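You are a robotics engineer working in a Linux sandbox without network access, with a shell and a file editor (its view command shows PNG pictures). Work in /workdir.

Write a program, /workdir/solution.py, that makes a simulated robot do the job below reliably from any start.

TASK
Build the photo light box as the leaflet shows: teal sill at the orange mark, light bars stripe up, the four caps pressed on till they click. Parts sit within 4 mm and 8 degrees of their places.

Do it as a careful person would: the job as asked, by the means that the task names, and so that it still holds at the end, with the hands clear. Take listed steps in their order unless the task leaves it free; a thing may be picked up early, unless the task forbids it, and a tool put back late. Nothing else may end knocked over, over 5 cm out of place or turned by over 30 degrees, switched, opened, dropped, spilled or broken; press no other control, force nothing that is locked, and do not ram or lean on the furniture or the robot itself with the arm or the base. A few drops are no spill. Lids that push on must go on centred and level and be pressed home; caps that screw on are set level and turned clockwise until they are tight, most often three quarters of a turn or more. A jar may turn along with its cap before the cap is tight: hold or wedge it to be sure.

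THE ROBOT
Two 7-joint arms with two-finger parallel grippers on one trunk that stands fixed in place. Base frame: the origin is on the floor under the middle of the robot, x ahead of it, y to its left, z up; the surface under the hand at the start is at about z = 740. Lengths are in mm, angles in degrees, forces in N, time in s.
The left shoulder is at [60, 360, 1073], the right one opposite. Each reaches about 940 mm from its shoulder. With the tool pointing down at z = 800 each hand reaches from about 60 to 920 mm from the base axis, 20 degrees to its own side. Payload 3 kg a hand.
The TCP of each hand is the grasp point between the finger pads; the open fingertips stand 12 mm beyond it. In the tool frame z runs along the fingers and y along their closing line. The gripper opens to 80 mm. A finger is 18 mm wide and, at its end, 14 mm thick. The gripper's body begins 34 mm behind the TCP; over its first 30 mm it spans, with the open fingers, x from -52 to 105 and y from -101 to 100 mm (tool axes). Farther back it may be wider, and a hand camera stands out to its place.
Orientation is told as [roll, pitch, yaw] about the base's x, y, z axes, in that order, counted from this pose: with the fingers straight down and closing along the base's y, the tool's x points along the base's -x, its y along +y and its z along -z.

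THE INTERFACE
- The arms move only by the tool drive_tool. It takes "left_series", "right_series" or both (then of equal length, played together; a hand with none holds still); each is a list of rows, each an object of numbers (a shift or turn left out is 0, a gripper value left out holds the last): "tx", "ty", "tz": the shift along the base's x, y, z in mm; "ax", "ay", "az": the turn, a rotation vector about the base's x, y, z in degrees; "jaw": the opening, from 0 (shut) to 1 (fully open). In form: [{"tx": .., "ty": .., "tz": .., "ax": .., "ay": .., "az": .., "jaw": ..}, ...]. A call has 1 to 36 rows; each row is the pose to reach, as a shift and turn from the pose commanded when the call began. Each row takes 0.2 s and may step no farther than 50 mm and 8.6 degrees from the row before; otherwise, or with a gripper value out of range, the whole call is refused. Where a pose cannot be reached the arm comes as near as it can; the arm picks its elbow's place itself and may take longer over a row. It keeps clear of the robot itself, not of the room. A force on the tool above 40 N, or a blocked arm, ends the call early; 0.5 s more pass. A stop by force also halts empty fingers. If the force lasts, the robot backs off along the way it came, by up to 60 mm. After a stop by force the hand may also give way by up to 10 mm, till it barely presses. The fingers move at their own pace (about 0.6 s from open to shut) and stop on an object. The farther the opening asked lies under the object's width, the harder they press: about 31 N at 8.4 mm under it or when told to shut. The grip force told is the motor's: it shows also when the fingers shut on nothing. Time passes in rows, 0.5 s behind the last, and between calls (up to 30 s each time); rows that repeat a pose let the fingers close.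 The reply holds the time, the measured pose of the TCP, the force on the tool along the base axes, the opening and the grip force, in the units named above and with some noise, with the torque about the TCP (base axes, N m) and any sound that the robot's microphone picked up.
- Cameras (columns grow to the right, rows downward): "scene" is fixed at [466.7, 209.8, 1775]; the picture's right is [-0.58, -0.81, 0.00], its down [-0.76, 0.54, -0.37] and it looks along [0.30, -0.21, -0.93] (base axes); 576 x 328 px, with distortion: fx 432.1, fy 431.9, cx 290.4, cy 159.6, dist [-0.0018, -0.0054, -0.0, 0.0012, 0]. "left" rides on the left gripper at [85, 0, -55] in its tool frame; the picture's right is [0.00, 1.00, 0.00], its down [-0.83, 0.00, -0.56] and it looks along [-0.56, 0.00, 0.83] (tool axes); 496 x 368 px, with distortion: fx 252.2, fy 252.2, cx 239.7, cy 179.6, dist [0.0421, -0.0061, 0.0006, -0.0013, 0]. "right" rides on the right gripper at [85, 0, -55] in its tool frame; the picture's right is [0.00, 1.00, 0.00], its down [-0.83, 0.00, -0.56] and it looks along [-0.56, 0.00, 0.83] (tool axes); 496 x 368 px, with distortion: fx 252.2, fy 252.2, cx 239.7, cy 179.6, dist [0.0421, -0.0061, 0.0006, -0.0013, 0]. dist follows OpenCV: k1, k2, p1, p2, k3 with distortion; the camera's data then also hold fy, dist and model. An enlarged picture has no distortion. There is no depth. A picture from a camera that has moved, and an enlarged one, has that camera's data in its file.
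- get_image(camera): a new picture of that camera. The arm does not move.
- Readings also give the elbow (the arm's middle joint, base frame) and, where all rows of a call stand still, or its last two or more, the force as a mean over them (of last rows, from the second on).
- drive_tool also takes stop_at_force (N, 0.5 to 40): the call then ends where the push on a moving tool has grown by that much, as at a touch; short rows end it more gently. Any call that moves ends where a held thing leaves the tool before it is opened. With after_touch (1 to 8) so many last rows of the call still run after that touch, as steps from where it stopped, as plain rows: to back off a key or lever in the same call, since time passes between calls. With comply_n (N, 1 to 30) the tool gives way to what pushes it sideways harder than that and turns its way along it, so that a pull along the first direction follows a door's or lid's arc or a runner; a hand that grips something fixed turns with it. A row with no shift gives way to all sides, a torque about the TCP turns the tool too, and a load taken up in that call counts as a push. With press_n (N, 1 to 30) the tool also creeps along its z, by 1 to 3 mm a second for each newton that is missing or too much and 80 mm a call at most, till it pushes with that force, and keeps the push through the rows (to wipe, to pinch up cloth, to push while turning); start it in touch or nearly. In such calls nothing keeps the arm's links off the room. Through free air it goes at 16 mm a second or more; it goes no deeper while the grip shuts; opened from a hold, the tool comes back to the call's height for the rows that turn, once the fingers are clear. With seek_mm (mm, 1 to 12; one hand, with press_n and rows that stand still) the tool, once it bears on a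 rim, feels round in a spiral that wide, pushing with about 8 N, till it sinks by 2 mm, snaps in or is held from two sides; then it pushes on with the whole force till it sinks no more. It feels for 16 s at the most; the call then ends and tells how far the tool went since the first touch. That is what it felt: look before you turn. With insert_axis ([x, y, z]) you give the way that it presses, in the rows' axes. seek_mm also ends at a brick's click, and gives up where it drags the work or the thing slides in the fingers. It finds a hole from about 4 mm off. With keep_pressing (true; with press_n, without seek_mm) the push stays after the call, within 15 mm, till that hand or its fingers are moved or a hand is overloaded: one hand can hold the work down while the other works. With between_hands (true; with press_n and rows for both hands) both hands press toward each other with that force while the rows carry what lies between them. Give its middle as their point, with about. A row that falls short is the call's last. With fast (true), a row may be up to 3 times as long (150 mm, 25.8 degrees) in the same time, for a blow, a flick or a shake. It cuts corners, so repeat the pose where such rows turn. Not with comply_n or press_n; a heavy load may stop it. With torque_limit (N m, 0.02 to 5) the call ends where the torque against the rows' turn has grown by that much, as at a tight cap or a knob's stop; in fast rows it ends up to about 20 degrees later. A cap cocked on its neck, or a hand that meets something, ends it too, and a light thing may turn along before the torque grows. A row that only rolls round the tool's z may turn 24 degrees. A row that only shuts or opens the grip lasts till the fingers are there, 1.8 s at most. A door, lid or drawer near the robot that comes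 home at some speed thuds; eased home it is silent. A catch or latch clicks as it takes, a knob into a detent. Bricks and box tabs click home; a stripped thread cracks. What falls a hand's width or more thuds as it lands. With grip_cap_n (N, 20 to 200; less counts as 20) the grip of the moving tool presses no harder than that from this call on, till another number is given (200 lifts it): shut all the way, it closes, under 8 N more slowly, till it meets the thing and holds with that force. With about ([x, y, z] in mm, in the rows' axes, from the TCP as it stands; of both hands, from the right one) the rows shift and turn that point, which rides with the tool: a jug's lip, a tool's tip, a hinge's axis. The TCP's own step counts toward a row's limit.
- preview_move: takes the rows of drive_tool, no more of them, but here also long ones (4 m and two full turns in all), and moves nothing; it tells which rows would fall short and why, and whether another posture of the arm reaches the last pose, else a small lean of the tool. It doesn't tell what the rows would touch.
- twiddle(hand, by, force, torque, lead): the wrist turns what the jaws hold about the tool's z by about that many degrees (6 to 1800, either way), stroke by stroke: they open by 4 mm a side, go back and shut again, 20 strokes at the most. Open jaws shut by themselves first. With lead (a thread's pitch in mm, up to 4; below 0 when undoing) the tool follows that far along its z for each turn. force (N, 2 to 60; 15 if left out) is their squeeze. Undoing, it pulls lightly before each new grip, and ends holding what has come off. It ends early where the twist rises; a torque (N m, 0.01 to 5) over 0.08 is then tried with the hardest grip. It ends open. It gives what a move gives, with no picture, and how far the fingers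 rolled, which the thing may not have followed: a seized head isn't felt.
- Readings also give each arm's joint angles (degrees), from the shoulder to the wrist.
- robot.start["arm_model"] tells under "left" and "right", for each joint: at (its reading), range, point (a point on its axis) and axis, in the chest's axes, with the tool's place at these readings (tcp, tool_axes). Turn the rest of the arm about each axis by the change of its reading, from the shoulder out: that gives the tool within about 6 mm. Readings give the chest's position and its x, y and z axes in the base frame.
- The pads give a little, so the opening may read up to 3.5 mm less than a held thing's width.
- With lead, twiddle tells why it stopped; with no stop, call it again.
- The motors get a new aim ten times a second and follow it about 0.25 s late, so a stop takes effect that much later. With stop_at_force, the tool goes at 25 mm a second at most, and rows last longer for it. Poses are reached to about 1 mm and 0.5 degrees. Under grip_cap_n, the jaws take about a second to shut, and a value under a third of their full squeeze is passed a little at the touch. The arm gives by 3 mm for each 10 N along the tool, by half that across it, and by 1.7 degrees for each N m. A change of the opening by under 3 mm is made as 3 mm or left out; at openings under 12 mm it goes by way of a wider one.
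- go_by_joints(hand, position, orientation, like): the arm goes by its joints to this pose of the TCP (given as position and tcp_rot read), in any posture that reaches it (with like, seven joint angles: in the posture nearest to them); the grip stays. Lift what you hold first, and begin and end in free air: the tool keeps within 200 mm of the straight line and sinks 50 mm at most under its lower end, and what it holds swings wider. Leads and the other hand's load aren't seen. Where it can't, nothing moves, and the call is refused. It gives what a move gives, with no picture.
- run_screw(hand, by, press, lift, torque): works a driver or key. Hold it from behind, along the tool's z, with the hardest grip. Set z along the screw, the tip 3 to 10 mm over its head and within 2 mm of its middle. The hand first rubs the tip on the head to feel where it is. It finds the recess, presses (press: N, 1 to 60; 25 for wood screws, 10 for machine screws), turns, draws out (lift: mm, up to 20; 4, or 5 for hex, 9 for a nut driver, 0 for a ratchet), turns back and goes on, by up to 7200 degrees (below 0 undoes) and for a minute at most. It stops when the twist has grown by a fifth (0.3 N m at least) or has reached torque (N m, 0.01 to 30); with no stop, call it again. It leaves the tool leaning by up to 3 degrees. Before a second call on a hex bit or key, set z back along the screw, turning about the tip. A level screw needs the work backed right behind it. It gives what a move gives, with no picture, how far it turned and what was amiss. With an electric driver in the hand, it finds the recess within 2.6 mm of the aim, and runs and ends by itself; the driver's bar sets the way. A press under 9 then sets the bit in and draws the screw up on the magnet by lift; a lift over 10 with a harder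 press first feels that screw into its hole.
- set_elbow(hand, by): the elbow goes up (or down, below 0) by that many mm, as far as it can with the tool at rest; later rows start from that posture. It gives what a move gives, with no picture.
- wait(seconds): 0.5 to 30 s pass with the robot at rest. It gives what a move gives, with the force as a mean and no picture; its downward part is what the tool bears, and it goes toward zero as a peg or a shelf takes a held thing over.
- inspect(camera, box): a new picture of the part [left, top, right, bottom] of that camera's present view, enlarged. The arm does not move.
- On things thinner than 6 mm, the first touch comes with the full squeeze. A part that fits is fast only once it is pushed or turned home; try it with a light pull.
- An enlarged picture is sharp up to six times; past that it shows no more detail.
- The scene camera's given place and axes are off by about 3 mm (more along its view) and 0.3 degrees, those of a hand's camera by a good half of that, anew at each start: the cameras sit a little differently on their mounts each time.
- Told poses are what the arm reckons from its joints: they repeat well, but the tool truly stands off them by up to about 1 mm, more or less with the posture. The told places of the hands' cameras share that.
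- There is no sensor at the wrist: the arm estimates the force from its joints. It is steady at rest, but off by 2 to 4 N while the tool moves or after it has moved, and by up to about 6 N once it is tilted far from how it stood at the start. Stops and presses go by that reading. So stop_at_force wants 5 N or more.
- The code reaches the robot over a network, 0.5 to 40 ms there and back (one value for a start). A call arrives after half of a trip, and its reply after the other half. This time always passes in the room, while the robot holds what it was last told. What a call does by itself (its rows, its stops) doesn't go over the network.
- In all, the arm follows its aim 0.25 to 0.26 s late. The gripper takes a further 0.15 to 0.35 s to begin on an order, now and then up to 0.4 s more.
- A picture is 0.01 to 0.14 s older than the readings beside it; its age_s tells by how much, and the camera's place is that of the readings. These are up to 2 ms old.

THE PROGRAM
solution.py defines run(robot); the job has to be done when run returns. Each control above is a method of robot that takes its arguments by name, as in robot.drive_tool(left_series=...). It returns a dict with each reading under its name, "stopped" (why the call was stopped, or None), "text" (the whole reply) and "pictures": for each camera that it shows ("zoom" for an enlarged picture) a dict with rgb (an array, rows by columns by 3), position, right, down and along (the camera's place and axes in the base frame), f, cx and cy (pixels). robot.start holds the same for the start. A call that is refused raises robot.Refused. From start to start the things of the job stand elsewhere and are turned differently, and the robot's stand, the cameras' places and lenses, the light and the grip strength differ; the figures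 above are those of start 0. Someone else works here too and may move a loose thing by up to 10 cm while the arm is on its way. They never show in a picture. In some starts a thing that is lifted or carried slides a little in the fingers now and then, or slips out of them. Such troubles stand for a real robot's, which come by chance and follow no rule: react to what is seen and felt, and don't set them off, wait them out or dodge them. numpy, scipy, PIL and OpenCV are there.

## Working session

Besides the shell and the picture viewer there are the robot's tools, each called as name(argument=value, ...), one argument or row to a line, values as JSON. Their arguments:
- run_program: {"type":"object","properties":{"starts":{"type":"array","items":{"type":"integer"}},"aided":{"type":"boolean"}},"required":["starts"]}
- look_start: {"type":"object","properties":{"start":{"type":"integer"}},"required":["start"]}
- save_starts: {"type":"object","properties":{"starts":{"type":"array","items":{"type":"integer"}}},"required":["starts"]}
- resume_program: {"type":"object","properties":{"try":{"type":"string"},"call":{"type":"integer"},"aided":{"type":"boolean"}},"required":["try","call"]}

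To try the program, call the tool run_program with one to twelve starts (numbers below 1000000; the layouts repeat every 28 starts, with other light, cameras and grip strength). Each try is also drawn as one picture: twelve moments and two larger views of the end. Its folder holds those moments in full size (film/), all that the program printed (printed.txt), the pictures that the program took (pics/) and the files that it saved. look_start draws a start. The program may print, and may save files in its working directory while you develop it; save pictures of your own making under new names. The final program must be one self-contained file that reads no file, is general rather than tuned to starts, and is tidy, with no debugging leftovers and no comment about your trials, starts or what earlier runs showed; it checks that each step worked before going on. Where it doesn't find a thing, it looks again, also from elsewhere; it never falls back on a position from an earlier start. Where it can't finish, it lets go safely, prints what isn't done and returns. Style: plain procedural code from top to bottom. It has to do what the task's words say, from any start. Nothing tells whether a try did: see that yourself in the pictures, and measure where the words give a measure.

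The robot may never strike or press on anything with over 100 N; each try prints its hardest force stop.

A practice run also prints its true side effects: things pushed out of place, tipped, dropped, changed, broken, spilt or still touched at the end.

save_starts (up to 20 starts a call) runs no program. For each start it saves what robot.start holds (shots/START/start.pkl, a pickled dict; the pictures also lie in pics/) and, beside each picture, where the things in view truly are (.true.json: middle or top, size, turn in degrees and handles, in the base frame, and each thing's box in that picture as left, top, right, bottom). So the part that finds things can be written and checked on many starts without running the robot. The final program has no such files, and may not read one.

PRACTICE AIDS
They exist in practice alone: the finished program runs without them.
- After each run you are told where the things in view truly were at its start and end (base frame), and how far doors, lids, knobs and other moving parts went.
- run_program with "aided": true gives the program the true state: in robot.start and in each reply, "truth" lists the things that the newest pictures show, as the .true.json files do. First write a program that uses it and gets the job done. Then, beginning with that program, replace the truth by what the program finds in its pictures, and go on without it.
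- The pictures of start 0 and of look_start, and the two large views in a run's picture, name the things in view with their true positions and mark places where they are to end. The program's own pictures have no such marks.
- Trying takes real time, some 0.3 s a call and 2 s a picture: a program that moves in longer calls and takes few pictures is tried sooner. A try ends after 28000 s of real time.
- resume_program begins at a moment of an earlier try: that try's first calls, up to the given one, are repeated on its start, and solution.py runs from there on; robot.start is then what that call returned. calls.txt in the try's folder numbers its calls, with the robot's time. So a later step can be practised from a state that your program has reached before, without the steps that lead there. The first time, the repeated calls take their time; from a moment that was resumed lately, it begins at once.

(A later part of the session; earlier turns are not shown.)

run_program(
  starts=[0,1,2,9],
  aided=true,
)

```text
start 0: the program crashed; ended at 289 s after 200 calls; force stops 0; side effects: lightbox back is still touched; picture: runs/012_start0/film.png
truly, at the start (base frame, mm): light box base middle [710.0, -37.0, 762.0], turned -98.0 degrees; show plinth middle [743.0, 143.0, 759.0], turned 163.0 degrees; grooved post middle [872.0, 124.0, 827.0], turned -92.0 degrees; grooved post middle [855.0, -198.0, 827.0], turned -90.0 degrees; grooved post middle [802.0, 126.0, 827.0], turned -92.0 degrees; grooved post middle [785.0, -198.0, 827.0], turned -90.0 degrees; backdrop panel middle [880.0, 291.0, 800.0], turned -92.0 degrees; diffuser panel middle [825.0, 293.0, 800.0], turned -92.0 degrees; diffuser panel middle [770.0, 295.0, 800.0], turned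 -92.0 degrees; front sill middle [718.0, 296.0, 762.0], turned -92.0 degrees; side rail middle [669.0, 277.0, 760.0], turned -92.0 degrees; light bar middle [647.0, -310.0, 761.0], turned -90.0 degrees; side rail middle [617.0, 279.0, 760.0], turned -92.0 degrees; light bar middle [595.0, -310.0, 761.0], turned -90.0 degrees; diffuser roof middle [812.0, -355.0, 761.0], turned -90.0 degrees; corner cap middle [772.0, -233.0, 755.0], turned -12.0 degrees
truly, at the end (base frame, mm): light box base middle [668.0, -18.0, 762.0], turned -97.0 degrees; show plinth middle [668.0, -18.0, 783.0], turned -75.0 degrees; grooved post middle [585.0, -83.0, 825.0], turned -97.0 degrees; grooved post middle [603.0, 66.0, 825.0], turned -7.0 degrees; grooved post middle [752.0, 47.0, 825.0], turned -97.0 degrees; grooved post middle [733.0, -102.0, 825.0], turned -97.0 degrees; backdrop panel middle [882.0, 291.0, 831.0], turned -92.0 degrees; diffuser panel middle [825.0, 293.0, 800.0], turned -92.0 degrees; diffuser panel middle [770.0, 295.0, 800.0], turned -92.0 degrees; front sill middle [718.0, 296.0, 762.0], turned -92.0 degrees; side rail middle [669.0, 277.0, 760.0], turned -92.0 degrees; light bar middle [647.0, -310.0, 761.0], turned -90.0 degrees; side rail middle [617.0, 279.0, 760.0], turned -92.0 degrees; light bar middle [595.0, -310.0, 761.0], turned -90.0 degrees; diffuser roof middle [812.0, -355.0, 761.0], turned -90.0 degrees; corner cap middle [772.0, -233.0, 755.0], turned -12.0 degrees
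9 at [870.45 124.67 748.49] d [ 2.37  1.2  -0.57] [-0.09 -0.08 -0.38]
  fit80 measure sup 0.80 at [871.88 124.78 748.52] d [1.43 0.15 0.03] [ 0.  0. -0.]
  fit81 measure_in_hand sup 0.82 at [870.5  124.63 778.39] d [-0.02 -0.06  0.02] [ 0.27  0.27 -0.09]
  fit82 measure_in_hand sup 0.79 at [870.   124.61 778.99] d [-2.42 -0.11  0.3 ] [ 0.27  1.58 -0.07]
  fit83 measure sup 0.76 at [666.63 -16.6  741.06] d [-1.45  1.81 -0.01] [ 0.01 -0.01  0.31]
  fit84 measure_in_hand sup 0.80 at [583.55 -82.77 797.41] d [-0.16  0.02  0.04] [-0.01  0.02  0.03]
  fit85 measure_in_hand sup 0.80 at [583.54 -82.81 796.9 ] d [-6.28  0.04  3.05] [-0.    3.14 -0.01]
   aligned [ 0.21  0.43 30.23] [-0.26  0.01  0.06]
   lowered [-0.12 -0.   -0.77] [-1.5, 0.2, 6.7]
  fit86 measure sup 0.82 at [582.96 -82.1  746.02] d [ 0.4  -0.02 -1.04] [-0.14  0.16  0.06]
== checkpoint post call 188 t 273.2
PLAN backdrop left 4.4 -10 [-15.   0.  95.] 8 0
  fit87 measure sup 0.48 at [877.33 293.52 748.93] d [-2.98  3.71 -0.14] [ 0.79 -0.11 -0.16]
  fit88 measure sup 0.44 at [877.51 294.66 748.93] d [-1.15  0.14 -0.  ] [ 0.08 -0.    0.06]
  fit89 measure_in_hand sup 0.90 at [888.97 292.08 779.85] d [ 0.2  -0.07  0.2 ] [ 0.39 -0.1  -0.07]
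Traceback (most recent call last):
  File "solution.py", line 1324, in run
    fetch(plan)
    ~~~~~^^^^^^
  File "solution.py", line 1093, in fetch
    measure_in_hand(hand)
    ~~~~~~~~~~~~~~~^^^^^^
  File "solution.py", line 1031, in measure_in_hand
    at, support, _ = fit(views, kind.outline, T @ part.in_hand, snug, fingers, snug, pivot)
                     ~~~^^^^^^^^^^^^^^^^^^^^^^^^^^^^^^^^^^^^^^^^^^^^^^^^^^^^^^^^^^^^^^^^^^^
  File "solution.py", line 1287, in fit
    cv2.imwrite(f'fit{DEV.n:03d}.jpg',np.hstack(ims)[...,::-1])
                                      ~~~~~~~~~^^^^^
ValueError: all the input array dimensions except for the concatenation axis must match exactly, but along dimension 0, the array at index 0 has size 368 and the array at index 1 has size 369

start 1: the program crashed; ended at 274 s after 191 calls; force stops 0; side effects: lightbox back is still touched; picture: runs/012_start1/film.png
truly, at the start (base frame, mm): light box base middle [746.0, -94.0, 762.0], turned -93.0 degrees; show plinth middle [694.0, 134.0, 759.0], turned 72.0 degrees; grooved post middle [831.0, 92.0, 827.0], turned -96.0 degrees; grooved post middle [832.0, -254.0, 827.0], turned -91.0 degrees; grooved post middle [762.0, 99.0, 827.0], turned -96.0 degrees; grooved post middle [762.0, -252.0, 827.0], turned -91.0 degrees; backdrop panel middle [852.0, 257.0, 800.0], turned -96.0 degrees; diffuser panel middle [797.0, 263.0, 800.0], turned -96.0 degrees; diffuser panel middle [742.0, 269.0, 800.0], turned -96.0 degrees; front sill middle [691.0, 275.0, 762.0], turned -96.0 degrees; side rail middle [641.0, 259.0, 760.0], turned -96.0 degrees; light bar middle [621.0, -361.0, 761.0], turned -91.0 degrees; side rail middle [589.0, 265.0, 760.0],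 turned -96.0 degrees; light bar middle [569.0, -360.0, 761.0], turned -91.0 degrees; diffuser roof middle [785.0, -410.0, 761.0], turned -91.0 degrees; corner cap middle [724.0, -300.0, 755.0], turned -151.0 degrees
truly, at the end (base frame, mm): light box base middle [636.0, -35.0, 762.0], turned -96.0 degrees; show plinth middle [636.0, -35.0, 783.0], turned 33.0 degrees; grooved post middle [554.0, -102.0, 825.0], turned -95.0 degrees; grooved post middle [569.0, 47.0, 825.0], turned -96.0 degrees; grooved post middle [718.0, 32.0, 825.0], turned -96.0 degrees; grooved post middle [703.0, -117.0, 825.0], turned -96.0 degrees; backdrop panel middle [854.0, 257.0, 831.0], turned -96.0 degrees; diffuser panel middle [797.0, 263.0, 800.0], turned -96.0 degrees; diffuser panel middle [742.0, 269.0, 800.0], turned -96.0 degrees; front sill middle [691.0, 275.0, 762.0], turned -96.0 degrees; side rail middle [641.0, 259.0, 760.0], turned -96.0 degrees; light bar middle [621.0, -361.0, 761.0], turned -91.0 degrees; side rail middle [589.0, 265.0, 760.0], turned -96.0 degrees; light bar middle [569.0, -360.0, 761.0], turned -91.0 degrees; diffuser roof middle [785.0, -410.0, 761.0], turned -91.0 degrees; corner cap middle [724.0, -300.0, 755.0], turned -151.0 degrees
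15  91.9  748.83] d [ 0.42 -0.91 -0.07] [ 0.09 -0.08 -0.13]
  fit81 measure sup 0.75 at [830.27  91.77 748.82] d [ 0.13 -0.11 -0.02] [-0.    0.    0.04]
  fit82 measure_in_hand sup 0.80 at [830.3   91.61 778.82] d [ 0.11 -0.18  0.2 ] [ 0.42  0.16 -0.08]
  fit83 measure_in_hand sup 0.81 at [830.51  91.58 778.25] d [-0.87 -0.15  0.96] [ 0.43  0.57 -0.06]
  fit84 measure sup 0.77 at [634.96 -34.43 740.89] d [ 0.44  1.31 -0.01] [ 0.01 -0.01  0.1 ]
  fit85 measure_in_hand sup 0.70 at [ 554.29 -101.62  798.82] d [-0.06  0.09  0.01] [-0.06 -0.05  0.04]
  fit86 measure_in_hand sup 0.73 at [ 554.84 -101.72  797.59] d [-2.45  0.11  1.72] [-0.03  0.91  0.04]
   aligned [ 0.33  0.14 30.12] [-0.06 -0.07  0.06]
   lowered [-0.11 -0.57 -0.38] [-0.8, 1.1, 5.0]
  fit87 measure sup 0.89 at [ 552.86 -101.5   746.29] d [-0.08  0.09 -0.61] [0.11 0.08 0.15]
== checkpoint post call 180 t 258.9
PLAN backdrop left 1.5 0 [ 0.  0. 95.] 4 0
  fit88 measure sup 0.80 at [855.16 258.01 748.93] d [-0.13  7.18  0.03] [ 3.74 -0.24  0.01]
  fit89 measure sup 0.61 at [854.5  258.03 748.88] d [ 0.06 -0.66 -0.01] [-0.29 -0.01  0.06]
  fit90 measure_in_hand sup 0.87 at [860.56 257.08 779.71] d [ 0.01 -0.08  0.06] [ 0.26  0.27 -0.14]
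Traceback (most recent call last):
  File "solution.py", line 1324, in run
    fetch(plan)
    ~~~~~^^^^^^
  File "solution.py", line 1093, in fetch
    measure_in_hand(hand)
    ~~~~~~~~~~~~~~~^^^^^^
  File "solution.py", line 1031, in measure_in_hand
    at, support, _ = fit(views, kind.outline, T @ part.in_hand, snug, fingers, snug, pivot)
                     ~~~^^^^^^^^^^^^^^^^^^^^^^^^^^^^^^^^^^^^^^^^^^^^^^^^^^^^^^^^^^^^^^^^^^^
  File "solution.py", line 1287, in fit
    cv2.imwrite(f'fit{DEV.n:03d}.jpg',np.hstack(ims)[...,::-1])
                                      ~~~~~~~~~^^^^^
ValueError: all the input array dimensions except for the concatenation axis must match exactly, but along dimension 0, the array at index 0 has size 368 and the array at index 1 has size 369

start 2: the program crashed; ended at 304 s after 214 calls; force stops 0; side effects: lightbox back is still touched; picture: runs/012_start2/film.png
truly, at the start (base frame, mm): light box base middle [696.0, -91.0, 762.0], turned -92.0 degrees; show plinth middle [724.0, 110.0, 759.0], turned -58.0 degrees; grooved post middle [871.0, 81.0, 827.0], turned -85.0 degrees; grooved post middle [849.0, -256.0, 827.0], turned -86.0 degrees; grooved post middle [802.0, 75.0, 827.0], turned -85.0 degrees; grooved post middle [779.0, -261.0, 827.0], turned -86.0 degrees; backdrop panel middle [859.0, 248.0, 800.0], turned -85.0 degrees; diffuser panel middle [804.0, 243.0, 800.0], turned -85.0 degrees; diffuser panel middle [749.0, 238.0, 800.0], turned -85.0 degrees; front sill middle [697.0, 234.0, 762.0], turned -85.0 degrees; side rail middle [651.0, 208.0, 760.0], turned -85.0 degrees; light bar middle [649.0, -381.0, 761.0], turned -86.0 degrees; side rail middle [600.0, 204.0, 760.0],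 turned -85.0 degrees; light bar middle [597.0, -385.0, 761.0], turned -86.0 degrees; diffuser roof middle [816.0, -416.0, 761.0], turned -86.0 degrees; corner cap middle [816.0, -268.0, 755.0], turned 20.0 degrees
truly, at the end (base frame, mm): light box base middle [644.0, -85.0, 762.0], turned -92.0 degrees; show plinth middle [643.0, -85.0, 783.0], turned -2.0 degrees; grooved post middle [571.0, -8.0, 825.0], turned -92.0 degrees; grooved post middle [721.0, -13.0, 825.0], turned -91.0 degrees; grooved post middle [566.0, -158.0, 825.0], turned -92.0 degrees; grooved post middle [716.0, -163.0, 825.0], turned -92.0 degrees; backdrop panel middle [862.0, 248.0, 830.0], turned -85.0 degrees; diffuser panel middle [804.0, 243.0, 800.0], turned -85.0 degrees; diffuser panel middle [749.0, 238.0, 800.0], turned -85.0 degrees; front sill middle [697.0, 234.0, 762.0], turned -85.0 degrees; side rail middle [651.0, 208.0, 760.0], turned -85.0 degrees; light bar middle [649.0, -381.0, 761.0], turned -86.0 degrees; light bar middle [597.0, -385.0, 761.0], turned -86.0 degrees; diffuser roof middle [816.0, -416.0, 761.0], turned -86.0 degrees; corner cap middle [816.0, -268.0, 755.0], turned 20.0 degrees; corner cap middle [760.0, -307.0, 755.0], turned -143.0 degrees
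at [869.03  80.85 748.43] d [-1.04  3.95 -1.23] [-0.01 -0.13  0.09]
  fit93 measure sup 0.59 at [870.07  80.74 748.37] d [ 1.02 -0.2  -0.06] [-0.   -0.    0.01]
  fit94 measure_in_hand sup 0.80 at [870.29  80.82 778.3 ] d [0.21 0.06 0.5 ] [ 0.28  0.01 -0.11]
  fit95 measure_in_hand sup 0.85 at [870.23  80.79 778.18] d [-2.   -0.06  1.94] [ 0.24  1.25 -0.08]
  fit96 measure sup 0.63 at [641.11 -86.29 741.65] d [-1.4  -1.39 -0.01] [-0.03 -0.01 -0.3 ]
  fit97 measure_in_hand sup 0.79 at [570.4   -8.58 798.14] d [-0.08  0.03  0.11] [-0.05 -0.2   0.03]
  fit98 measure_in_hand sup 0.87 at [570.43  -8.58 797.91] d [-3.   -0.18  2.1 ] [-0.15  1.38  0.03]
   aligned [-0.17  0.16 29.96] [ 0.02 -0.22 -0.18]
   lowered [ 0.52  0.38 -1.64] [1.0, 2.0, 5.8]
  fit99 measure sup 0.89 at [570.3   -8.13 745.71] d [ 1.07  0.56 -1.95] [ 0.03 -0.19 -0.4 ]
== checkpoint post call 204 t 288.3
PLAN backdrop left 2.2 -10 [-15.   0.  95.] 4 0
  fit100 measure sup 0.62 at [861.39 248.36 749.57] d [-4.5   5.37 -0.09] [2.28 0.13 0.27]
  fit101 measure sup 0.64 at [861.37 249.58 749.57] d [-1.22  0.08 -0.01] [ 1.   -0.   -0.13]
  fit102 measure_in_hand sup 0.76 at [866.93 250.25 779.06] d [0.13 0.08 0.24] [ 0.35  1.   -0.13]
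Traceback (most recent call last):
  File "solution.py", line 1324, in run
    fetch(plan)
    ~~~~~^^^^^^
  File "solution.py", line 1093, in fetch
    measure_in_hand(hand)
    ~~~~~~~~~~~~~~~^^^^^^
  File "solution.py", line 1031, in measure_in_hand
    at, support, _ = fit(views, kind.outline, T @ part.in_hand, snug, fingers, snug, pivot)
                     ~~~^^^^^^^^^^^^^^^^^^^^^^^^^^^^^^^^^^^^^^^^^^^^^^^^^^^^^^^^^^^^^^^^^^^
  File "solution.py", line 1287, in fit
    cv2.imwrite(f'fit{DEV.n:03d}.jpg',np.hstack(ims)[...,::-1])
                                      ~~~~~~~~~^^^^^
ValueError: all the input array dimensions except for the concatenation axis must match exactly, but along dimension 0, the array at index 0 has size 368 and the array at index 1 has size 369

start 9: the program crashed; ended at 282 s after 197 calls; force stops 0; side effects: lightbox back is still touched; picture: runs/012_start9/film.png
truly, at the start (base frame, mm): light box base middle [758.0, -90.0, 762.0], turned 88.0 degrees; show plinth middle [591.0, 69.0, 757.0], turned 59.0 degrees; grooved post middle [879.0, 72.0, 827.0], turned -88.0 degrees; grooved post middle [846.0, -251.0, 827.0], turned -91.0 degrees; grooved post middle [809.0, 70.0, 827.0], turned -88.0 degrees; grooved post middle [776.0, -249.0, 827.0], turned -91.0 degrees; backdrop panel middle [875.0, 239.0, 800.0], turned -88.0 degrees; diffuser panel middle [820.0, 237.0, 800.0], turned -88.0 degrees; diffuser panel middle [765.0, 235.0, 800.0], turned -88.0 degrees; front sill middle [713.0, 233.0, 762.0], turned -88.0 degrees; side rail middle [666.0, 210.0, 760.0], turned -88.0 degrees; light bar middle [635.0, -358.0, 761.0], turned -91.0 degrees; side rail middle [614.0, 208.0, 760.0], turned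 -88.0 degrees; light bar middle [583.0, -356.0, 761.0], turned -91.0 degrees; diffuser roof middle [794.0, -486.0, 757.0], turned -85.0 degrees; corner cap middle [708.0, -292.0, 755.0], turned -91.0 degrees
truly, at the end (base frame, mm): light box base middle [627.0, -80.0, 762.0], turned 88.0 degrees; show plinth middle [627.0, -80.0, 783.0], turned 48.0 degrees; grooved post middle [555.0, -2.0, 825.0], turned -92.0 degrees; grooved post middle [705.0, -8.0, 825.0], turned -92.0 degrees; grooved post middle [549.0, -152.0, 825.0], turned -92.0 degrees; grooved post middle [699.0, -158.0, 825.0], turned -93.0 degrees; backdrop panel middle [880.0, 240.0, 831.0], turned -88.0 degrees; diffuser panel middle [820.0, 237.0, 800.0], turned -88.0 degrees; diffuser panel middle [765.0, 235.0, 800.0], turned -88.0 degrees; front sill middle [713.0, 233.0, 762.0], turned -88.0 degrees; side rail middle [666.0, 210.0, 760.0], turned -88.0 degrees; light bar middle [635.0, -358.0, 761.0], turned -91.0 degrees; side rail middle [614.0, 208.0, 760.0], turned -88.0 degrees; light bar middle [583.0, -356.0, 761.0], turned -91.0 degrees; diffuser roof middle [794.0, -486.0, 757.0], turned -85.0 degrees; corner cap middle [708.0, -292.0, 755.0], turned -91.0 degrees
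up 0.83 at [877.21  73.07 747.91] d [-1.66  0.73 -0.45] [ 0.09 -0.08  0.12]
  fit90 measure sup 0.88 at [877.95  72.7  747.91] d [ 0.72 -0.39 -0.  ] [-0. -0. -0.]
  fit91 measure_in_hand sup 0.85 at [877.93  73.6  777.71] d [ 0.02 -0.03  0.  ] [0.02 0.25 0.02]
  fit92 measure_in_hand sup 0.87 at [877.85  73.6  777.59] d [-1.6  -0.07  1.11] [-0.02  1.19  0.01]
  fit93 measure sup 0.70 at [625.41 -79.48 740.35] d [ 0.55  0.54 -0.01] [ 0.02  0.   -0.01]
  fit94 measure_in_hand sup 0.83 at [555.23  -2.42 797.17] d [-0.04  0.05  0.08] [-0.03 -0.15  0.03]
  fit95 measure_in_hand sup 0.90 at [555.19  -2.43 796.9 ] d [-3.65 -0.16  2.58] [-0.11  1.88  0.06]
   aligned [ 0.04 -0.23 29.59] [-0.14 -0.17  0.05]
   lowered [ 0.04  0.06 -0.51] [1.1, -1.1, 3.3]
  fit96 measure sup 0.89 at [554.47  -1.3  745.83] d [ 0.62 -0.08 -0.54] [ 0.16 -0.17 -0.11]
== checkpoint post call 185 t 265.6
PLAN backdrop left 4.0 -10 [ 0.  0. 95.] 8 0
  fit97 measure sup 0.88 at [877.14 240.76 748.19] d [-1.49  4.83 -0.18] [ 3.26  0.03 -0.06]
  fit98 measure sup 0.62 at [876.72 241.38 748.17] d [-0.64 -0.39  0.  ] [-0.02 -0.01 -0.02]
  fit99 measure_in_hand sup 0.91 at [890.45 241.54 779.78] d [0.45 0.03 0.22] [-0.33  0.07 -0.07]
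Traceback (most recent call last):
  File "solution.py", line 1324, in run
    fetch(plan)
    ~~~~~^^^^^^
  File "solution.py", line 1093, in fetch
    measure_in_hand(hand)
    ~~~~~~~~~~~~~~~^^^^^^
  File "solution.py", line 1031, in measure_in_hand
    at, support, _ = fit(views, kind.outline, T @ part.in_hand, snug, fingers, snug, pivot)
                     ~~~^^^^^^^^^^^^^^^^^^^^^^^^^^^^^^^^^^^^^^^^^^^^^^^^^^^^^^^^^^^^^^^^^^^
  File "solution.py", line 1287, in fit
    cv2.imwrite(f'fit{DEV.n:03d}.jpg',np.hstack(ims)[...,::-1])
                                      ~~~~~~~~~^^^^^
ValueError: all the input array dimensions except for the concatenation axis must match exactly, but along dimension 0, the array at index 0 has size 368 and the array at index 1 has size 369
```

```bash
cd /workdir && ls -la src dev && cat dev/build.sh && cat src/a_geom.py src/b_parts.py src/c_fit.py
```

```text
dev:
total 104
drwxr-xr-x 2 agent agent 4096 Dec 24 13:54 .
drwxr-xr-x 8 agent agent 4096 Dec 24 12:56 ..
-rwxr-xr-x 1 agent agent  160 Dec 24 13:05 build.sh
-rw-r--r-- 1 agent agent 3309 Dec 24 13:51 bundle.py
-rw-r--r-- 1 agent agent  293 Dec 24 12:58 corr.pkl
-rw-r--r-- 1 agent agent 2839 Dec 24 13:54 hooks.py
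-rw-r--r-- 1 agent agent 1498 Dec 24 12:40 mini.py
-rw-r--r-- 1 agent agent  419 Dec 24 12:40 mont.py
-rw-r--r-- 1 agent agent 3632 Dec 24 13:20 plan_test.py
-rw-r--r-- 1 agent agent   48 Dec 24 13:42 resume.txt
-rw-r--r-- 1 agent agent 1295 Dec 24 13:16 rim.py
-rw-r--r-- 1 agent agent 2815 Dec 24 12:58 shape.py
-rw-r--r-- 1 agent agent 1179 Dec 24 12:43 t1.py
-rw-r--r-- 1 agent agent 1356 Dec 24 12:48 t2.py
-rw-r--r-- 1 agent agent 1173 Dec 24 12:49 t3.py
-rw-r--r-- 1 agent agent 1342 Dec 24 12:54 t4.py
-rw-r--r-- 1 agent agent 1534 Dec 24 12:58 t5.py
-rw-r--r-- 1 agent agent 2990 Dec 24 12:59 t6.py
-rw-r--r-- 1 agent agent  540 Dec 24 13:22 t7.py
-rw-r--r-- 1 agent agent 1048 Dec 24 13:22 topview.py
-rw-r--r-- 1 agent agent 2659 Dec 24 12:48 vis0.py
-rw-r--r-- 1 agent agent  266 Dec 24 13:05 x1.py
-rw-r--r-- 1 agent agent  659 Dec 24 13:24 x2.py
-rw-r--r-- 1 agent agent  684 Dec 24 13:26 x3.py
-rw-r--r-- 1 agent agent  355 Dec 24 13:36 x4.py
-rw-r--r-- 1 agent agent 1134 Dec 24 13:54 x5.py

src:
total 80
drwxr-xr-x 2 agent agent  4096 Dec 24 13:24 .
drwxr-xr-x 8 agent agent  4096 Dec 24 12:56 ..
-rw-r--r-- 1 agent agent  3525 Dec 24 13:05 a_geom.py
-rw-r--r-- 1 agent agent  7223 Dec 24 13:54 b_parts.py
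-rw-r--r-- 1 agent agent  7169 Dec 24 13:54 c_fit.py
-rw-r--r-- 1 agent agent  9652 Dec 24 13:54 d_arm.py
-rw-r--r-- 1 agent agent 14277 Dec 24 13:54 e_look.py
-rw-r--r-- 1 agent agent  4871 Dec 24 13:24 f_plan.py
-rw-r--r-- 1 agent agent 11833 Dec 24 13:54 g_build.py
-rw-r--r-- 1 agent agent   514 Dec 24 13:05 h_run.py
#!/bin/bash
cd /workdir; cat src/*.py > solution.py
for f in "$@"; do cat $f >> solution.py; done
python3 -c "import ast;ast.parse(open('solution.py').read())"
from types import SimpleNamespace

import cv2
import numpy as np
from scipy.optimize import least_squares
from scipy.spatial.transform import Rotation

# ---------------------------------------------------------------- poses and solids
# A pose is a 4 x 4 matrix. A solid is (pose of its middle, half sizes, whether it is round).

UP = np.array([0.0, 0.0, 1.0])


def pose(place=(0, 0, 0), turn=(0, 0, 0)):
    T = np.eye(4)
    T[:3, :3] = cv2.Rodrigues(np.radians(np.array(turn, float)))[0]
    T[:3, 3] = place
    return T


def flat(place, yaw=0.0):
    return pose(place, (0, 0, yaw))


def raised(T, height):
    return pose(height * UP) @ T


def inv(T):
    return np.linalg.inv(T)


def put(T, points):
    return np.asarray(points, float) @ T[:3, :3].T + T[:3, 3]


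def turn_of(T):
    return Rotation.from_matrix(T[:3, :3]).as_rotvec(degrees=True)


def yaw_of(T):
    return np.degrees(np.arctan2(T[1, 0], T[0, 0]))


def norm(v):
    return np.linalg.norm(v, axis=-1)


def unit(v):
    return v / np.maximum(norm(v), 1e-9)[..., None]


def dot(a, b):
    return (a * b).sum(-1, keepdims=True)


def wrap(angle):
    return (angle + 180) % 360 - 180


def block(x, y, z):
    """A box from its three ranges; a single number stands for a range about zero."""
    ends = np.array([(-r, r) if np.isscalar(r) else sorted(r) for r in (x, y, z)], float)
    return pose(ends.mean(1)), (ends[:, 1] - ends[:, 0]) / 2, False


def drum(radius, z):
    return block(radius, radius, z)[:2] + (True,)


def moved(T, solids):
    return [(T @ at, half, is_round) for at, half, is_round in solids]


def gaps(poses, halves, solids):
    """For each set of boxes (poses: sets x boxes x 4 x 4), its least gap to the solids, up to 30 mm."""
    least = np.full(len(poses), 30.0)
    if not solids:
        return least
    others, sizes = np.array([s[0] for s in solids]), np.array([s[1] for s in solids])
    extent = np.einsum("pbij,bj->pbi", np.abs(poses[..., :3, :3]), halves)[:, :, None]
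    extent = extent + np.einsum("sij,sj->si", np.abs(others[:, :3, :3]), sizes)
    apart = poses[:, :, None, :3, 3] - others[:, :3, 3]
    p, b, s = np.nonzero((np.abs(apart) - extent).max(-1) < 30)
    mine, theirs = poses[p, b, :3, :3].transpose(0, 2, 1), others[s, :3, :3].transpose(0, 2, 1)
    axes = np.concatenate([mine, theirs, np.cross(mine[:, :, None], theirs[:, None]).reshape(-1, 9, 3)], 1)
    axes = axes / np.maximum(norm(axes), 1e-3)[..., None]
    gap = np.abs(axes @ apart[p, b, s][..., None]) - np.abs(axes @ mine.transpose(0, 2, 1)) @ halves[b][..., None]
    gap -= np.abs(axes @ theirs.transpose(0, 2, 1)) @ sizes[s][..., None]
    np.minimum.at(least, p, gap[..., 0].max(1, initial=-99))
    return least


def hidden(eye, points, solids, grow):
    """Which of the points lie behind one of the solids, grown by that much."""
    out = np.zeros(len(points), bool)
    for at, half, is_round in solids:
        start = (eye - at[:3, 3]) @ at[:3, :3]
        way = (points - eye) @ at[:3, :3] + 1e-9
        ends = np.stack([(-half - grow - start) / way, (half + grow - start) / way])
        enter, leave = ends.min(0).max(1), ends.max(0).min(1)
        if is_round:
            a, b = (way[:, :2] ** 2).sum(1), way[:, :2] @ start[:2]
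            root = np.sqrt(np.maximum(b * b - a * (start[:2] @ start[:2] - (half[0] + grow) ** 2), 0))
            enter, leave = np.maximum(enter, (-b - root) / a), np.minimum(leave, (-b + root) / a)
        out |= np.maximum(enter, 0) < np.minimum(leave, 1)
    return out


# ---------------------------------------------------------------- the kit
# Each part has its origin in the middle of its underside, z up and x along its length. An outline gives,
# for an eye in that frame, rows of (edge point, edge direction) and the solids that may hide them.

TABLE = 740.0
FELT = TABLE + 8
DECK = 32.0             # the top of the base
PITCH = 75.0            # from the middle of the base to a socket, along each side
SHOULDER = 131.7        # the length of a post without its pin
POST_LENGTH = 159.0
SOCKET_DEPTH = 26.0
POST_TOP = DECK - SOCKET_DEPTH + SHOULDER
SIGNS = (-1, 1)


def line(a, b, count):
    a, b = np.array(a, float), np.array(b, float)
    return np.c_[a + (b - a) * (np.arange(count)[:, None] + 0.5) / count, np.tile(unit(b - a), (count, 1))]


def rectangle(x, y, z, counts, trim, middle=(0, 0)):
    rows = np.vstack([line((trim - x, s * y, z), (x - trim, s * y, z), counts[0]) for s in SIGNS]
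                     + [line((s * x, trim - y, z), (s * x, y - trim, z), counts[1]) for s in SIGNS])
    return rows + np.r_[middle, 0, 0, 0, 0]


def ring(radius, z, count, x=0.0):
    t = np.arange(count) * 2 * np.pi / count
    return np.c_[x + radius * np.cos(t), radius * np.sin(t), np.full(count, z), -np.sin(t), np.cos(t), 0 * t]


def flanks(radius, z, count, eye):
    """The two lines along which the eye sees an upright cylinder end."""
    angles = np.arctan2(eye[1], eye[0]) + np.arccos(radius / max(norm(eye[:2]), radius)) * np.array(SIGNS)
    return np.vstack([line((x, y, z[0]), (x, y, z[1]), count)
                      for x, y in zip(radius * np.cos(angles), radius * np.sin(angles))])


def all_round(rows):
    return np.vstack([np.c_[put(T, rows[:, :3]), put(T, rows[:, 3:])]
                      for T in (flat((0, 0, 0), yaw) for yaw in (0, 90, 180, 270))])


def fixed(rows, solids=()):
    return lambda eye: (np.vstack(rows), solids)


BASE_EDGES = [all_round(rectangle(9.5, 9.5, DECK, (8, 8), 1.2, (PITCH, PITCH))),
              rectangle(95, 95, DECK, (36, 36), 9), line((-87.1, -48, DECK), (-87.1, 48, DECK), 20),
              *(line((-93.5, s * 49.75, DECK), (-88, s * 49.75, DECK), 3) for s in SIGNS)]
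POST_EDGES = all_round(np.vstack(
    [line((9, 9, 3), (9, 9, SHOULDER - 2), 30), line((4.5, -1.8, SHOULDER), (4.5, 1.8, SHOULDER), 3)]
    + [rows for s in SIGNS for rows in (line((9, s * 2.3, 3), (9, s * 2.3, SHOULDER - 2), 16),
                                        line((9, s * 2.8, SHOULDER), (9, s * 8.5, SHOULDER), 5),
                                        line((5, s * 2.3, SHOULDER), (8.5, s * 2.3, SHOULDER), 3),
                                        line((9, s * 2.8, 0), (9, s * 8.5, 0), 6))]))
POST_BODY = [block((i * 2.3, i * 9), (j * 2.3, j * 9), (0, SHOULDER)) for i in SIGNS for j in SIGNS] + [
    block(4.5, 4.5, (0, SHOULDER)), drum(4, (SHOULDER, POST_LENGTH - 2.3))]


def post_outline(eye):
    return np.vstack([POST_EDGES, ring(1.75, POST_LENGTH, 8), ring(4, POST_LENGTH - 2.3, 20),
                      flanks(4, (SHOULDER + 2, POST_LENGTH - 3), 9, eye)]), POST_BODY


def round_outline(radius, top_radius, foot, rim, top):
    return lambda eye: (np.vstack([ring(top_radius, top, 36), ring(radius, rim, 36), ring(radius, foot, 36),
                                   flanks(radius, (foot + 1, rim - 1), 6, eye)]), [drum(radius, (foot, rim))])


def slab_outline(height):
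    return fixed([rectangle(69.45, 1.5, z, (24, 10), 0.4) for z in (0, height)]
                 + [line((i * 69.45, j * 1.5, 1), (i * 69.45, j * 1.5, height - 1), 14) for i in SIGNS for j in SIGNS],
                 [block(69.45, 1.5, (0, height))])


def beam_outline(height, *more):
    return fixed([rectangle(87, 11, height, (36, 8), 4), ring(4.7, height, 20, PITCH),
                  ring(4.7, height, 20, -PITCH), *more])


def plinth_outline(eye):
    return np.vstack([ring(24, 22, 48), ring(26, 22, 48), ring(27, 0, 48), flanks(27, (1, 20), 6, eye)]), [drum(26.8, (0, 21))]


def roof_outline(eye):
    rows, knob = round_outline(11, 9.1, 14, 23.7, 26)(eye)
    return np.vstack([rectangle(84, 62, 8, (30, 24), 2), rows[36:]]), knob


def kind(outline, solids, width, grip_height, turns, rest, tips):
    """width and grip_height: where the pads take it; turns: how many turns about z look alike;
    rest: its height on the tray; tips: its points that have to meet something."""
    return SimpleNamespace(outline=outline, solids=solids, width=width, grip_height=grip_height, turns=turns,
                           rest=rest, tips=np.array(tips, float))


MIDDLE, ENDS, HOLES = [(0, 0, 0)], [(-69.5, 0, 0), (69.5, 0, 0)], [(-PITCH, 0, 0), (PITCH, 0, 0)]
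KINDS = dict(
    base=kind(fixed(BASE_EDGES), [block(95, 95, (0, DECK)), drum(5, (DECK, 44))], 10, 42, 1, TABLE, MIDDLE),
    plinth=kind(plinth_outline, [drum(27, (0, 22))], 54, 15, 24, FELT, MIDDLE),
    post=kind(post_outline, [block(9, 9, (0, SHOULDER)), drum(4, (SHOULDER, POST_LENGTH))], 18, 125, 4, FELT, MIDDLE),
    backdrop=kind(slab_outline(105), [block(69.5, 1.5, (0, 105))], 3, 95, 2, FELT, ENDS),
    diffuser=kind(slab_outline(105), [block(69.5, 1.5, (0, 105))], 3, 95, 2, FELT, ENDS),
    sill=kind(slab_outline(28), [block(69.5, 1.5, (0, 28))], 3, 19, 2, FELT, ENDS),
    rail=kind(beam_outline(8), [block(87, 11, (0, 8))], 22, 4, 2, FELT + 8, HOLES),
    bar=kind(beam_outline(10, rectangle(40.1, 3, 10, (16, 4), 0.7)), [block(87, 11, (0, 10))], 22, 5, 2,
             FELT + 8, HOLES),
    cap=kind(round_outline(9, 7, 0.2, 12, 14), [drum(9, (0, 14))], 18, 10, 24, FELT, MIDDLE),
    roof=kind(roof_outline, [block(84, 62, (5, 8)), drum(11, (8, 26))], 22, 20, 2, FELT,
              [(-84, 0, 0), (84, 0, 0)]))
SLABS = ("backdrop", "diffuser", "sill")
BEAMS = ("rail", "bar")

# The two trays, each named for the parts in its first two rests. x runs from the first rest to the back.
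TRAYS = dict(
    rail=dict(x=(-20, 290), y=(-173, 107),
              holds=[("rail", 0, 0), ("rail", 52, 0), ("sill", 100.4, 21), ("diffuser", 150.4, 21),
                     ("diffuser", 205.4, 21), ("backdrop", 260.4, 21), ("post", 190, -146), ("post", 260, -146)]),
    bar=dict(x=(-20, 290), y=(-140, 140), holds=[("bar", 0, 0), ("bar", 52, 0), ("post", 190, 112), ("post", 260, 112)]))


def holder_solids(name):
    if name == "post":
        return [block(15, 15, (0, 17))]
    if name in SLABS:
        return [block((s * 38, s * 53), 8, (0, 11)) for s in SIGNS]
    return [block((s * 38, s * 54), 10, (0, 8)) for s in SIGNS]


# The leaflet's steps: each kind of part and its places. The base's x runs from the orange mark to the back.
CORNERS = [(i * PITCH, j * PITCH) for i in SIGNS for j in SIGNS]
STEPS = [("plinth", [flat((0, 0, DECK))]),
         ("post", [flat((x, y, DECK - SOCKET_DEPTH)) for x, y in CORNERS]),
         ("backdrop", [flat((PITCH, 0, DECK), 90)]),
         ("diffuser", [flat((0, s * PITCH, DECK)) for s in SIGNS]),
         ("sill", [flat((-PITCH, 0, DECK), 90)]),
         ("rail", [flat((0, s * PITCH, POST_TOP)) for s in SIGNS]),
         ("bar", [flat((s * PITCH, 0, POST_TOP + 8), 90) for s in SIGNS]),
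         ("cap", [flat((x, y, POST_TOP + 18)) for x, y in CORNERS]),
         ("roof", [flat((0, 0, POST_TOP + 3), 90)])]


# ---------------------------------------------------------------- fitting edges to pictures

def project(view, points):
    q = (np.asarray(points, float) - view["eye"][:3, 3]) @ view["eye"][:3, :3]
    depth = np.maximum(q[..., 2], 1e-3)
    x, y = np.clip(q[..., 0] / depth, -3, 3), np.clip(q[..., 1] / depth, -3, 3)
    if view["dist"] is not None:
        k1, k2, p1, p2, k3 = view["dist"]
        r = np.minimum(x * x + y * y, 2)
        s = 1 + r * (k1 + r * (k2 + r * k3))
        x, y = x * s + 2 * p1 * x * y + p2 * (r + 2 * x * x), y * s + p1 * (r + 2 * y * y) + 2 * p2 * x * y
    return np.stack([x * view["f"] + view["cx"], y * view["f"] + view["cy"]], -1)


def inside(view, pixels, border):
    size = np.array(view["image"].shape[1::-1])
    return ((pixels > border) & (pixels < size - 1 - border)).all(-1)


def sample(image, pixels):
    pixels = pixels.astype(np.float32)
    return cv2.remap(image, pixels[..., 0], pixels[..., 1], cv2.INTER_LINEAR, borderMode=cv2.BORDER_REPLICATE)


def slopes(view, blur):
    """The picture's colour gradients along its rows and columns at that scale."""
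    blur = round(float(np.clip(blur, 0.7, 5)) * 2 + 0.01) / 2
    if blur not in view:
        image = cv2.GaussianBlur(view["image"], (0, 0), blur)
        view[blur] = [cv2.Sobel(image, cv2.CV_32F, a, 1 - a, ksize=1) * (blur + 0.5) for a in (1, 0)]
    return view[blur]


def edge_strength(view, blur, pixels, across):
    """The step in colour at these pixels, taken across each point's edge."""
    gx, gy = slopes(view, blur)
    return norm(sample(gx, pixels) * across[:, None, None, 0] + sample(gy, pixels) * across[:, None, None, 1])


def edge_points(view, outline, T, cover):
    """The visible points of an outline: their pixels, normals and motion with the pose."""
    eye = view["eye"][:3, 3]
    rows, own = outline(put(inv(T), eye))
    world = put(T, rows[:, :3])
    pixels = project(view, world)
    keep = inside(view, pixels, 4)
    keep[keep] = ~(hidden(eye, world[keep], moved(T, own), -0.2) | hidden(eye, world[keep], cover, 0.8))
    rows, pixels = rows[keep], pixels[keep]
    along = project(view, put(T, rows[:, :3] + 0.01 * rows[:, 3:])) - pixels
    along /= np.maximum(norm(along), 1e-9)[:, None]
    motion = np.stack([project(view, put(T @ pose(d[:3], d[3:]), rows[:, :3])) - pixels
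                       for d in 0.01 * np.eye(6)], -1) * 100
    scale = view["f"] / np.median(norm(world[keep] - eye)) if keep.any() else 1.0
    return dict(view=view, rows=rows, pixels=pixels, along=along, across=along[:, ::-1] * (-1, 1), motion=motion, scale=scale)


def nearest_edges(points, reach):
    """For each point, how far across its edge the picture's edge lies, and how clear that is."""
    reach = max(reach * points["scale"], 2.0)
    steps = np.arange(-np.ceil(reach) - 1, np.ceil(reach) + 1.1, 0.5)
    line = points["pixels"][:, None] + steps[None, :, None] * points["across"][:, None]
    stride = max(0.4 * points["scale"], 1.0) * points["along"][:, None]
    strength = sum(edge_strength(points["view"], 0.12 * points["scale"], line + k * stride, points["across"])
                   for k in (-1, 0, 1)) / 3
    before, middle, after = strength[:, :-2], strength[:, 1:-1], strength[:, 2:]
    merit = np.sqrt(middle) * ((middle >= before) & (middle > after)) / (1 + (steps[1:-1] / reach) ** 2)
    pick = np.arange(len(merit)), merit.argmax(1)
    bend = np.minimum(before[pick] - 2 * middle[pick] + after[pick], -1e-6)
    offset = steps[1:-1][pick[1]] + 0.25 * np.clip((before[pick] - after[pick]) / bend, -1, 1)
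    return offset, np.clip((middle[pick] - 6) / 24, 0, 1) * (merit[pick] > 0)


def refine(views, outline, guess, spread, cover, change, reaches):
    """Improves a change of pose by robust least squares; also gives the share of edges that agree."""
    support = weight = 0.0
    for reach in reaches:
        normal = np.diag(1 / np.maximum(spread, 1e-4) ** 2)
        pull = -normal @ change
        support = weight = count = 0.0
        for view in views:
            points = edge_points(view, outline, guess @ pose(change[:3], change[3:]), cover)
            if not len(points["pixels"]):
                continue
            offset, clear = nearest_edges(points, reach)
            slope = np.einsum("ni,nij->nj", points["across"], points["motion"])
            noise = max(0.5, 0.12 * points["scale"])
            w = clear / (1 + (offset / max(noise, 0.35 * reach * points["scale"])) ** 2) / (2.5 * noise) ** 2
            normal += slope.T @ (slope * w[:, None])
            pull += slope.T @ (offset * w)
            weight += (clear * np.exp(-0.5 * (offset / (1.8 * noise)) ** 2)).sum()
            count += len(offset)
        change = change + np.linalg.solve(normal, pull)
        support = weight / max(count, 12)
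    return change, support, np.sqrt(np.diag(np.linalg.inv(normal)))


def about(outline, pivot):
    """The same outline, told in a frame that stands at the pivot."""
    back = inv(pivot)

    def turned(eye):
        rows, solids = outline(put(pivot, eye))
        return np.c_[put(back, rows[:, :3]), rows[:, 3:] @ back[:3, :3].T], moved(back, solids)
    return turned


def fit(views, outline, guess, spread, cover=(), search=None, pivot=np.eye(4)):
    """The pose near a guess at which an outline matches the pictures best.

    spread: how far the guess may be off (mm and degrees, in the pivot's axes); search: the same for a wider,
    coarse search that comes first. Gives the pose, the share of edges that agree and the doubt left.
    """
    spread, outline, guess = np.array(spread, float), about(outline, pivot), guess @ pivot
    starts = [np.zeros(6)]
    if search is not None:
        search = np.array(search, float)
        sets = [p for p in (edge_points(v, outline, guess, cover) for v in views) if len(p["pixels"])]
        random = np.random.default_rng(0)
        tries, size = random.uniform(-1, 1, (3000, 6)) * search, search / 8
        for blur in (0.7, 0.4, 0.25):
            score = np.zeros(len(tries))
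            for p in sets:
                some = slice(None, None, len(p["pixels"]) // 120 + 1)
                pixels = p["pixels"][some, None] + np.einsum("nij,kj->nki", p["motion"][some], tries)
                strength = edge_strength(p["view"], blur * p["scale"], pixels, p["across"][some])
                score += (strength / (strength + 40)).sum(0) * some.step
            starts = []
            for candidate in tries[np.argsort(-score)[:400]]:
                if len(starts) < 5 and all((np.abs(candidate - s) > search / 6).any() for s in starts):
                    starts.append(candidate)
            tries = np.repeat(starts, 200, 0) + random.normal(size=(200 * len(starts), 6)) * size
            size = size / 2.5
        starts = starts[:3]
        spread = np.maximum(spread, search)
    results = [refine(views, outline, guess, spread, cover, s, (1.2, 0.8, 0.6)) for s in starts]
    change = max(results, key=lambda r: r[1])[0]
    change, support, doubt = refine(views, outline, guess, spread, cover, change, (0.5, 0.4, 0.4))
    return guess @ pose(change[:3], change[3:]) @ inv(pivot), support, doubt
```

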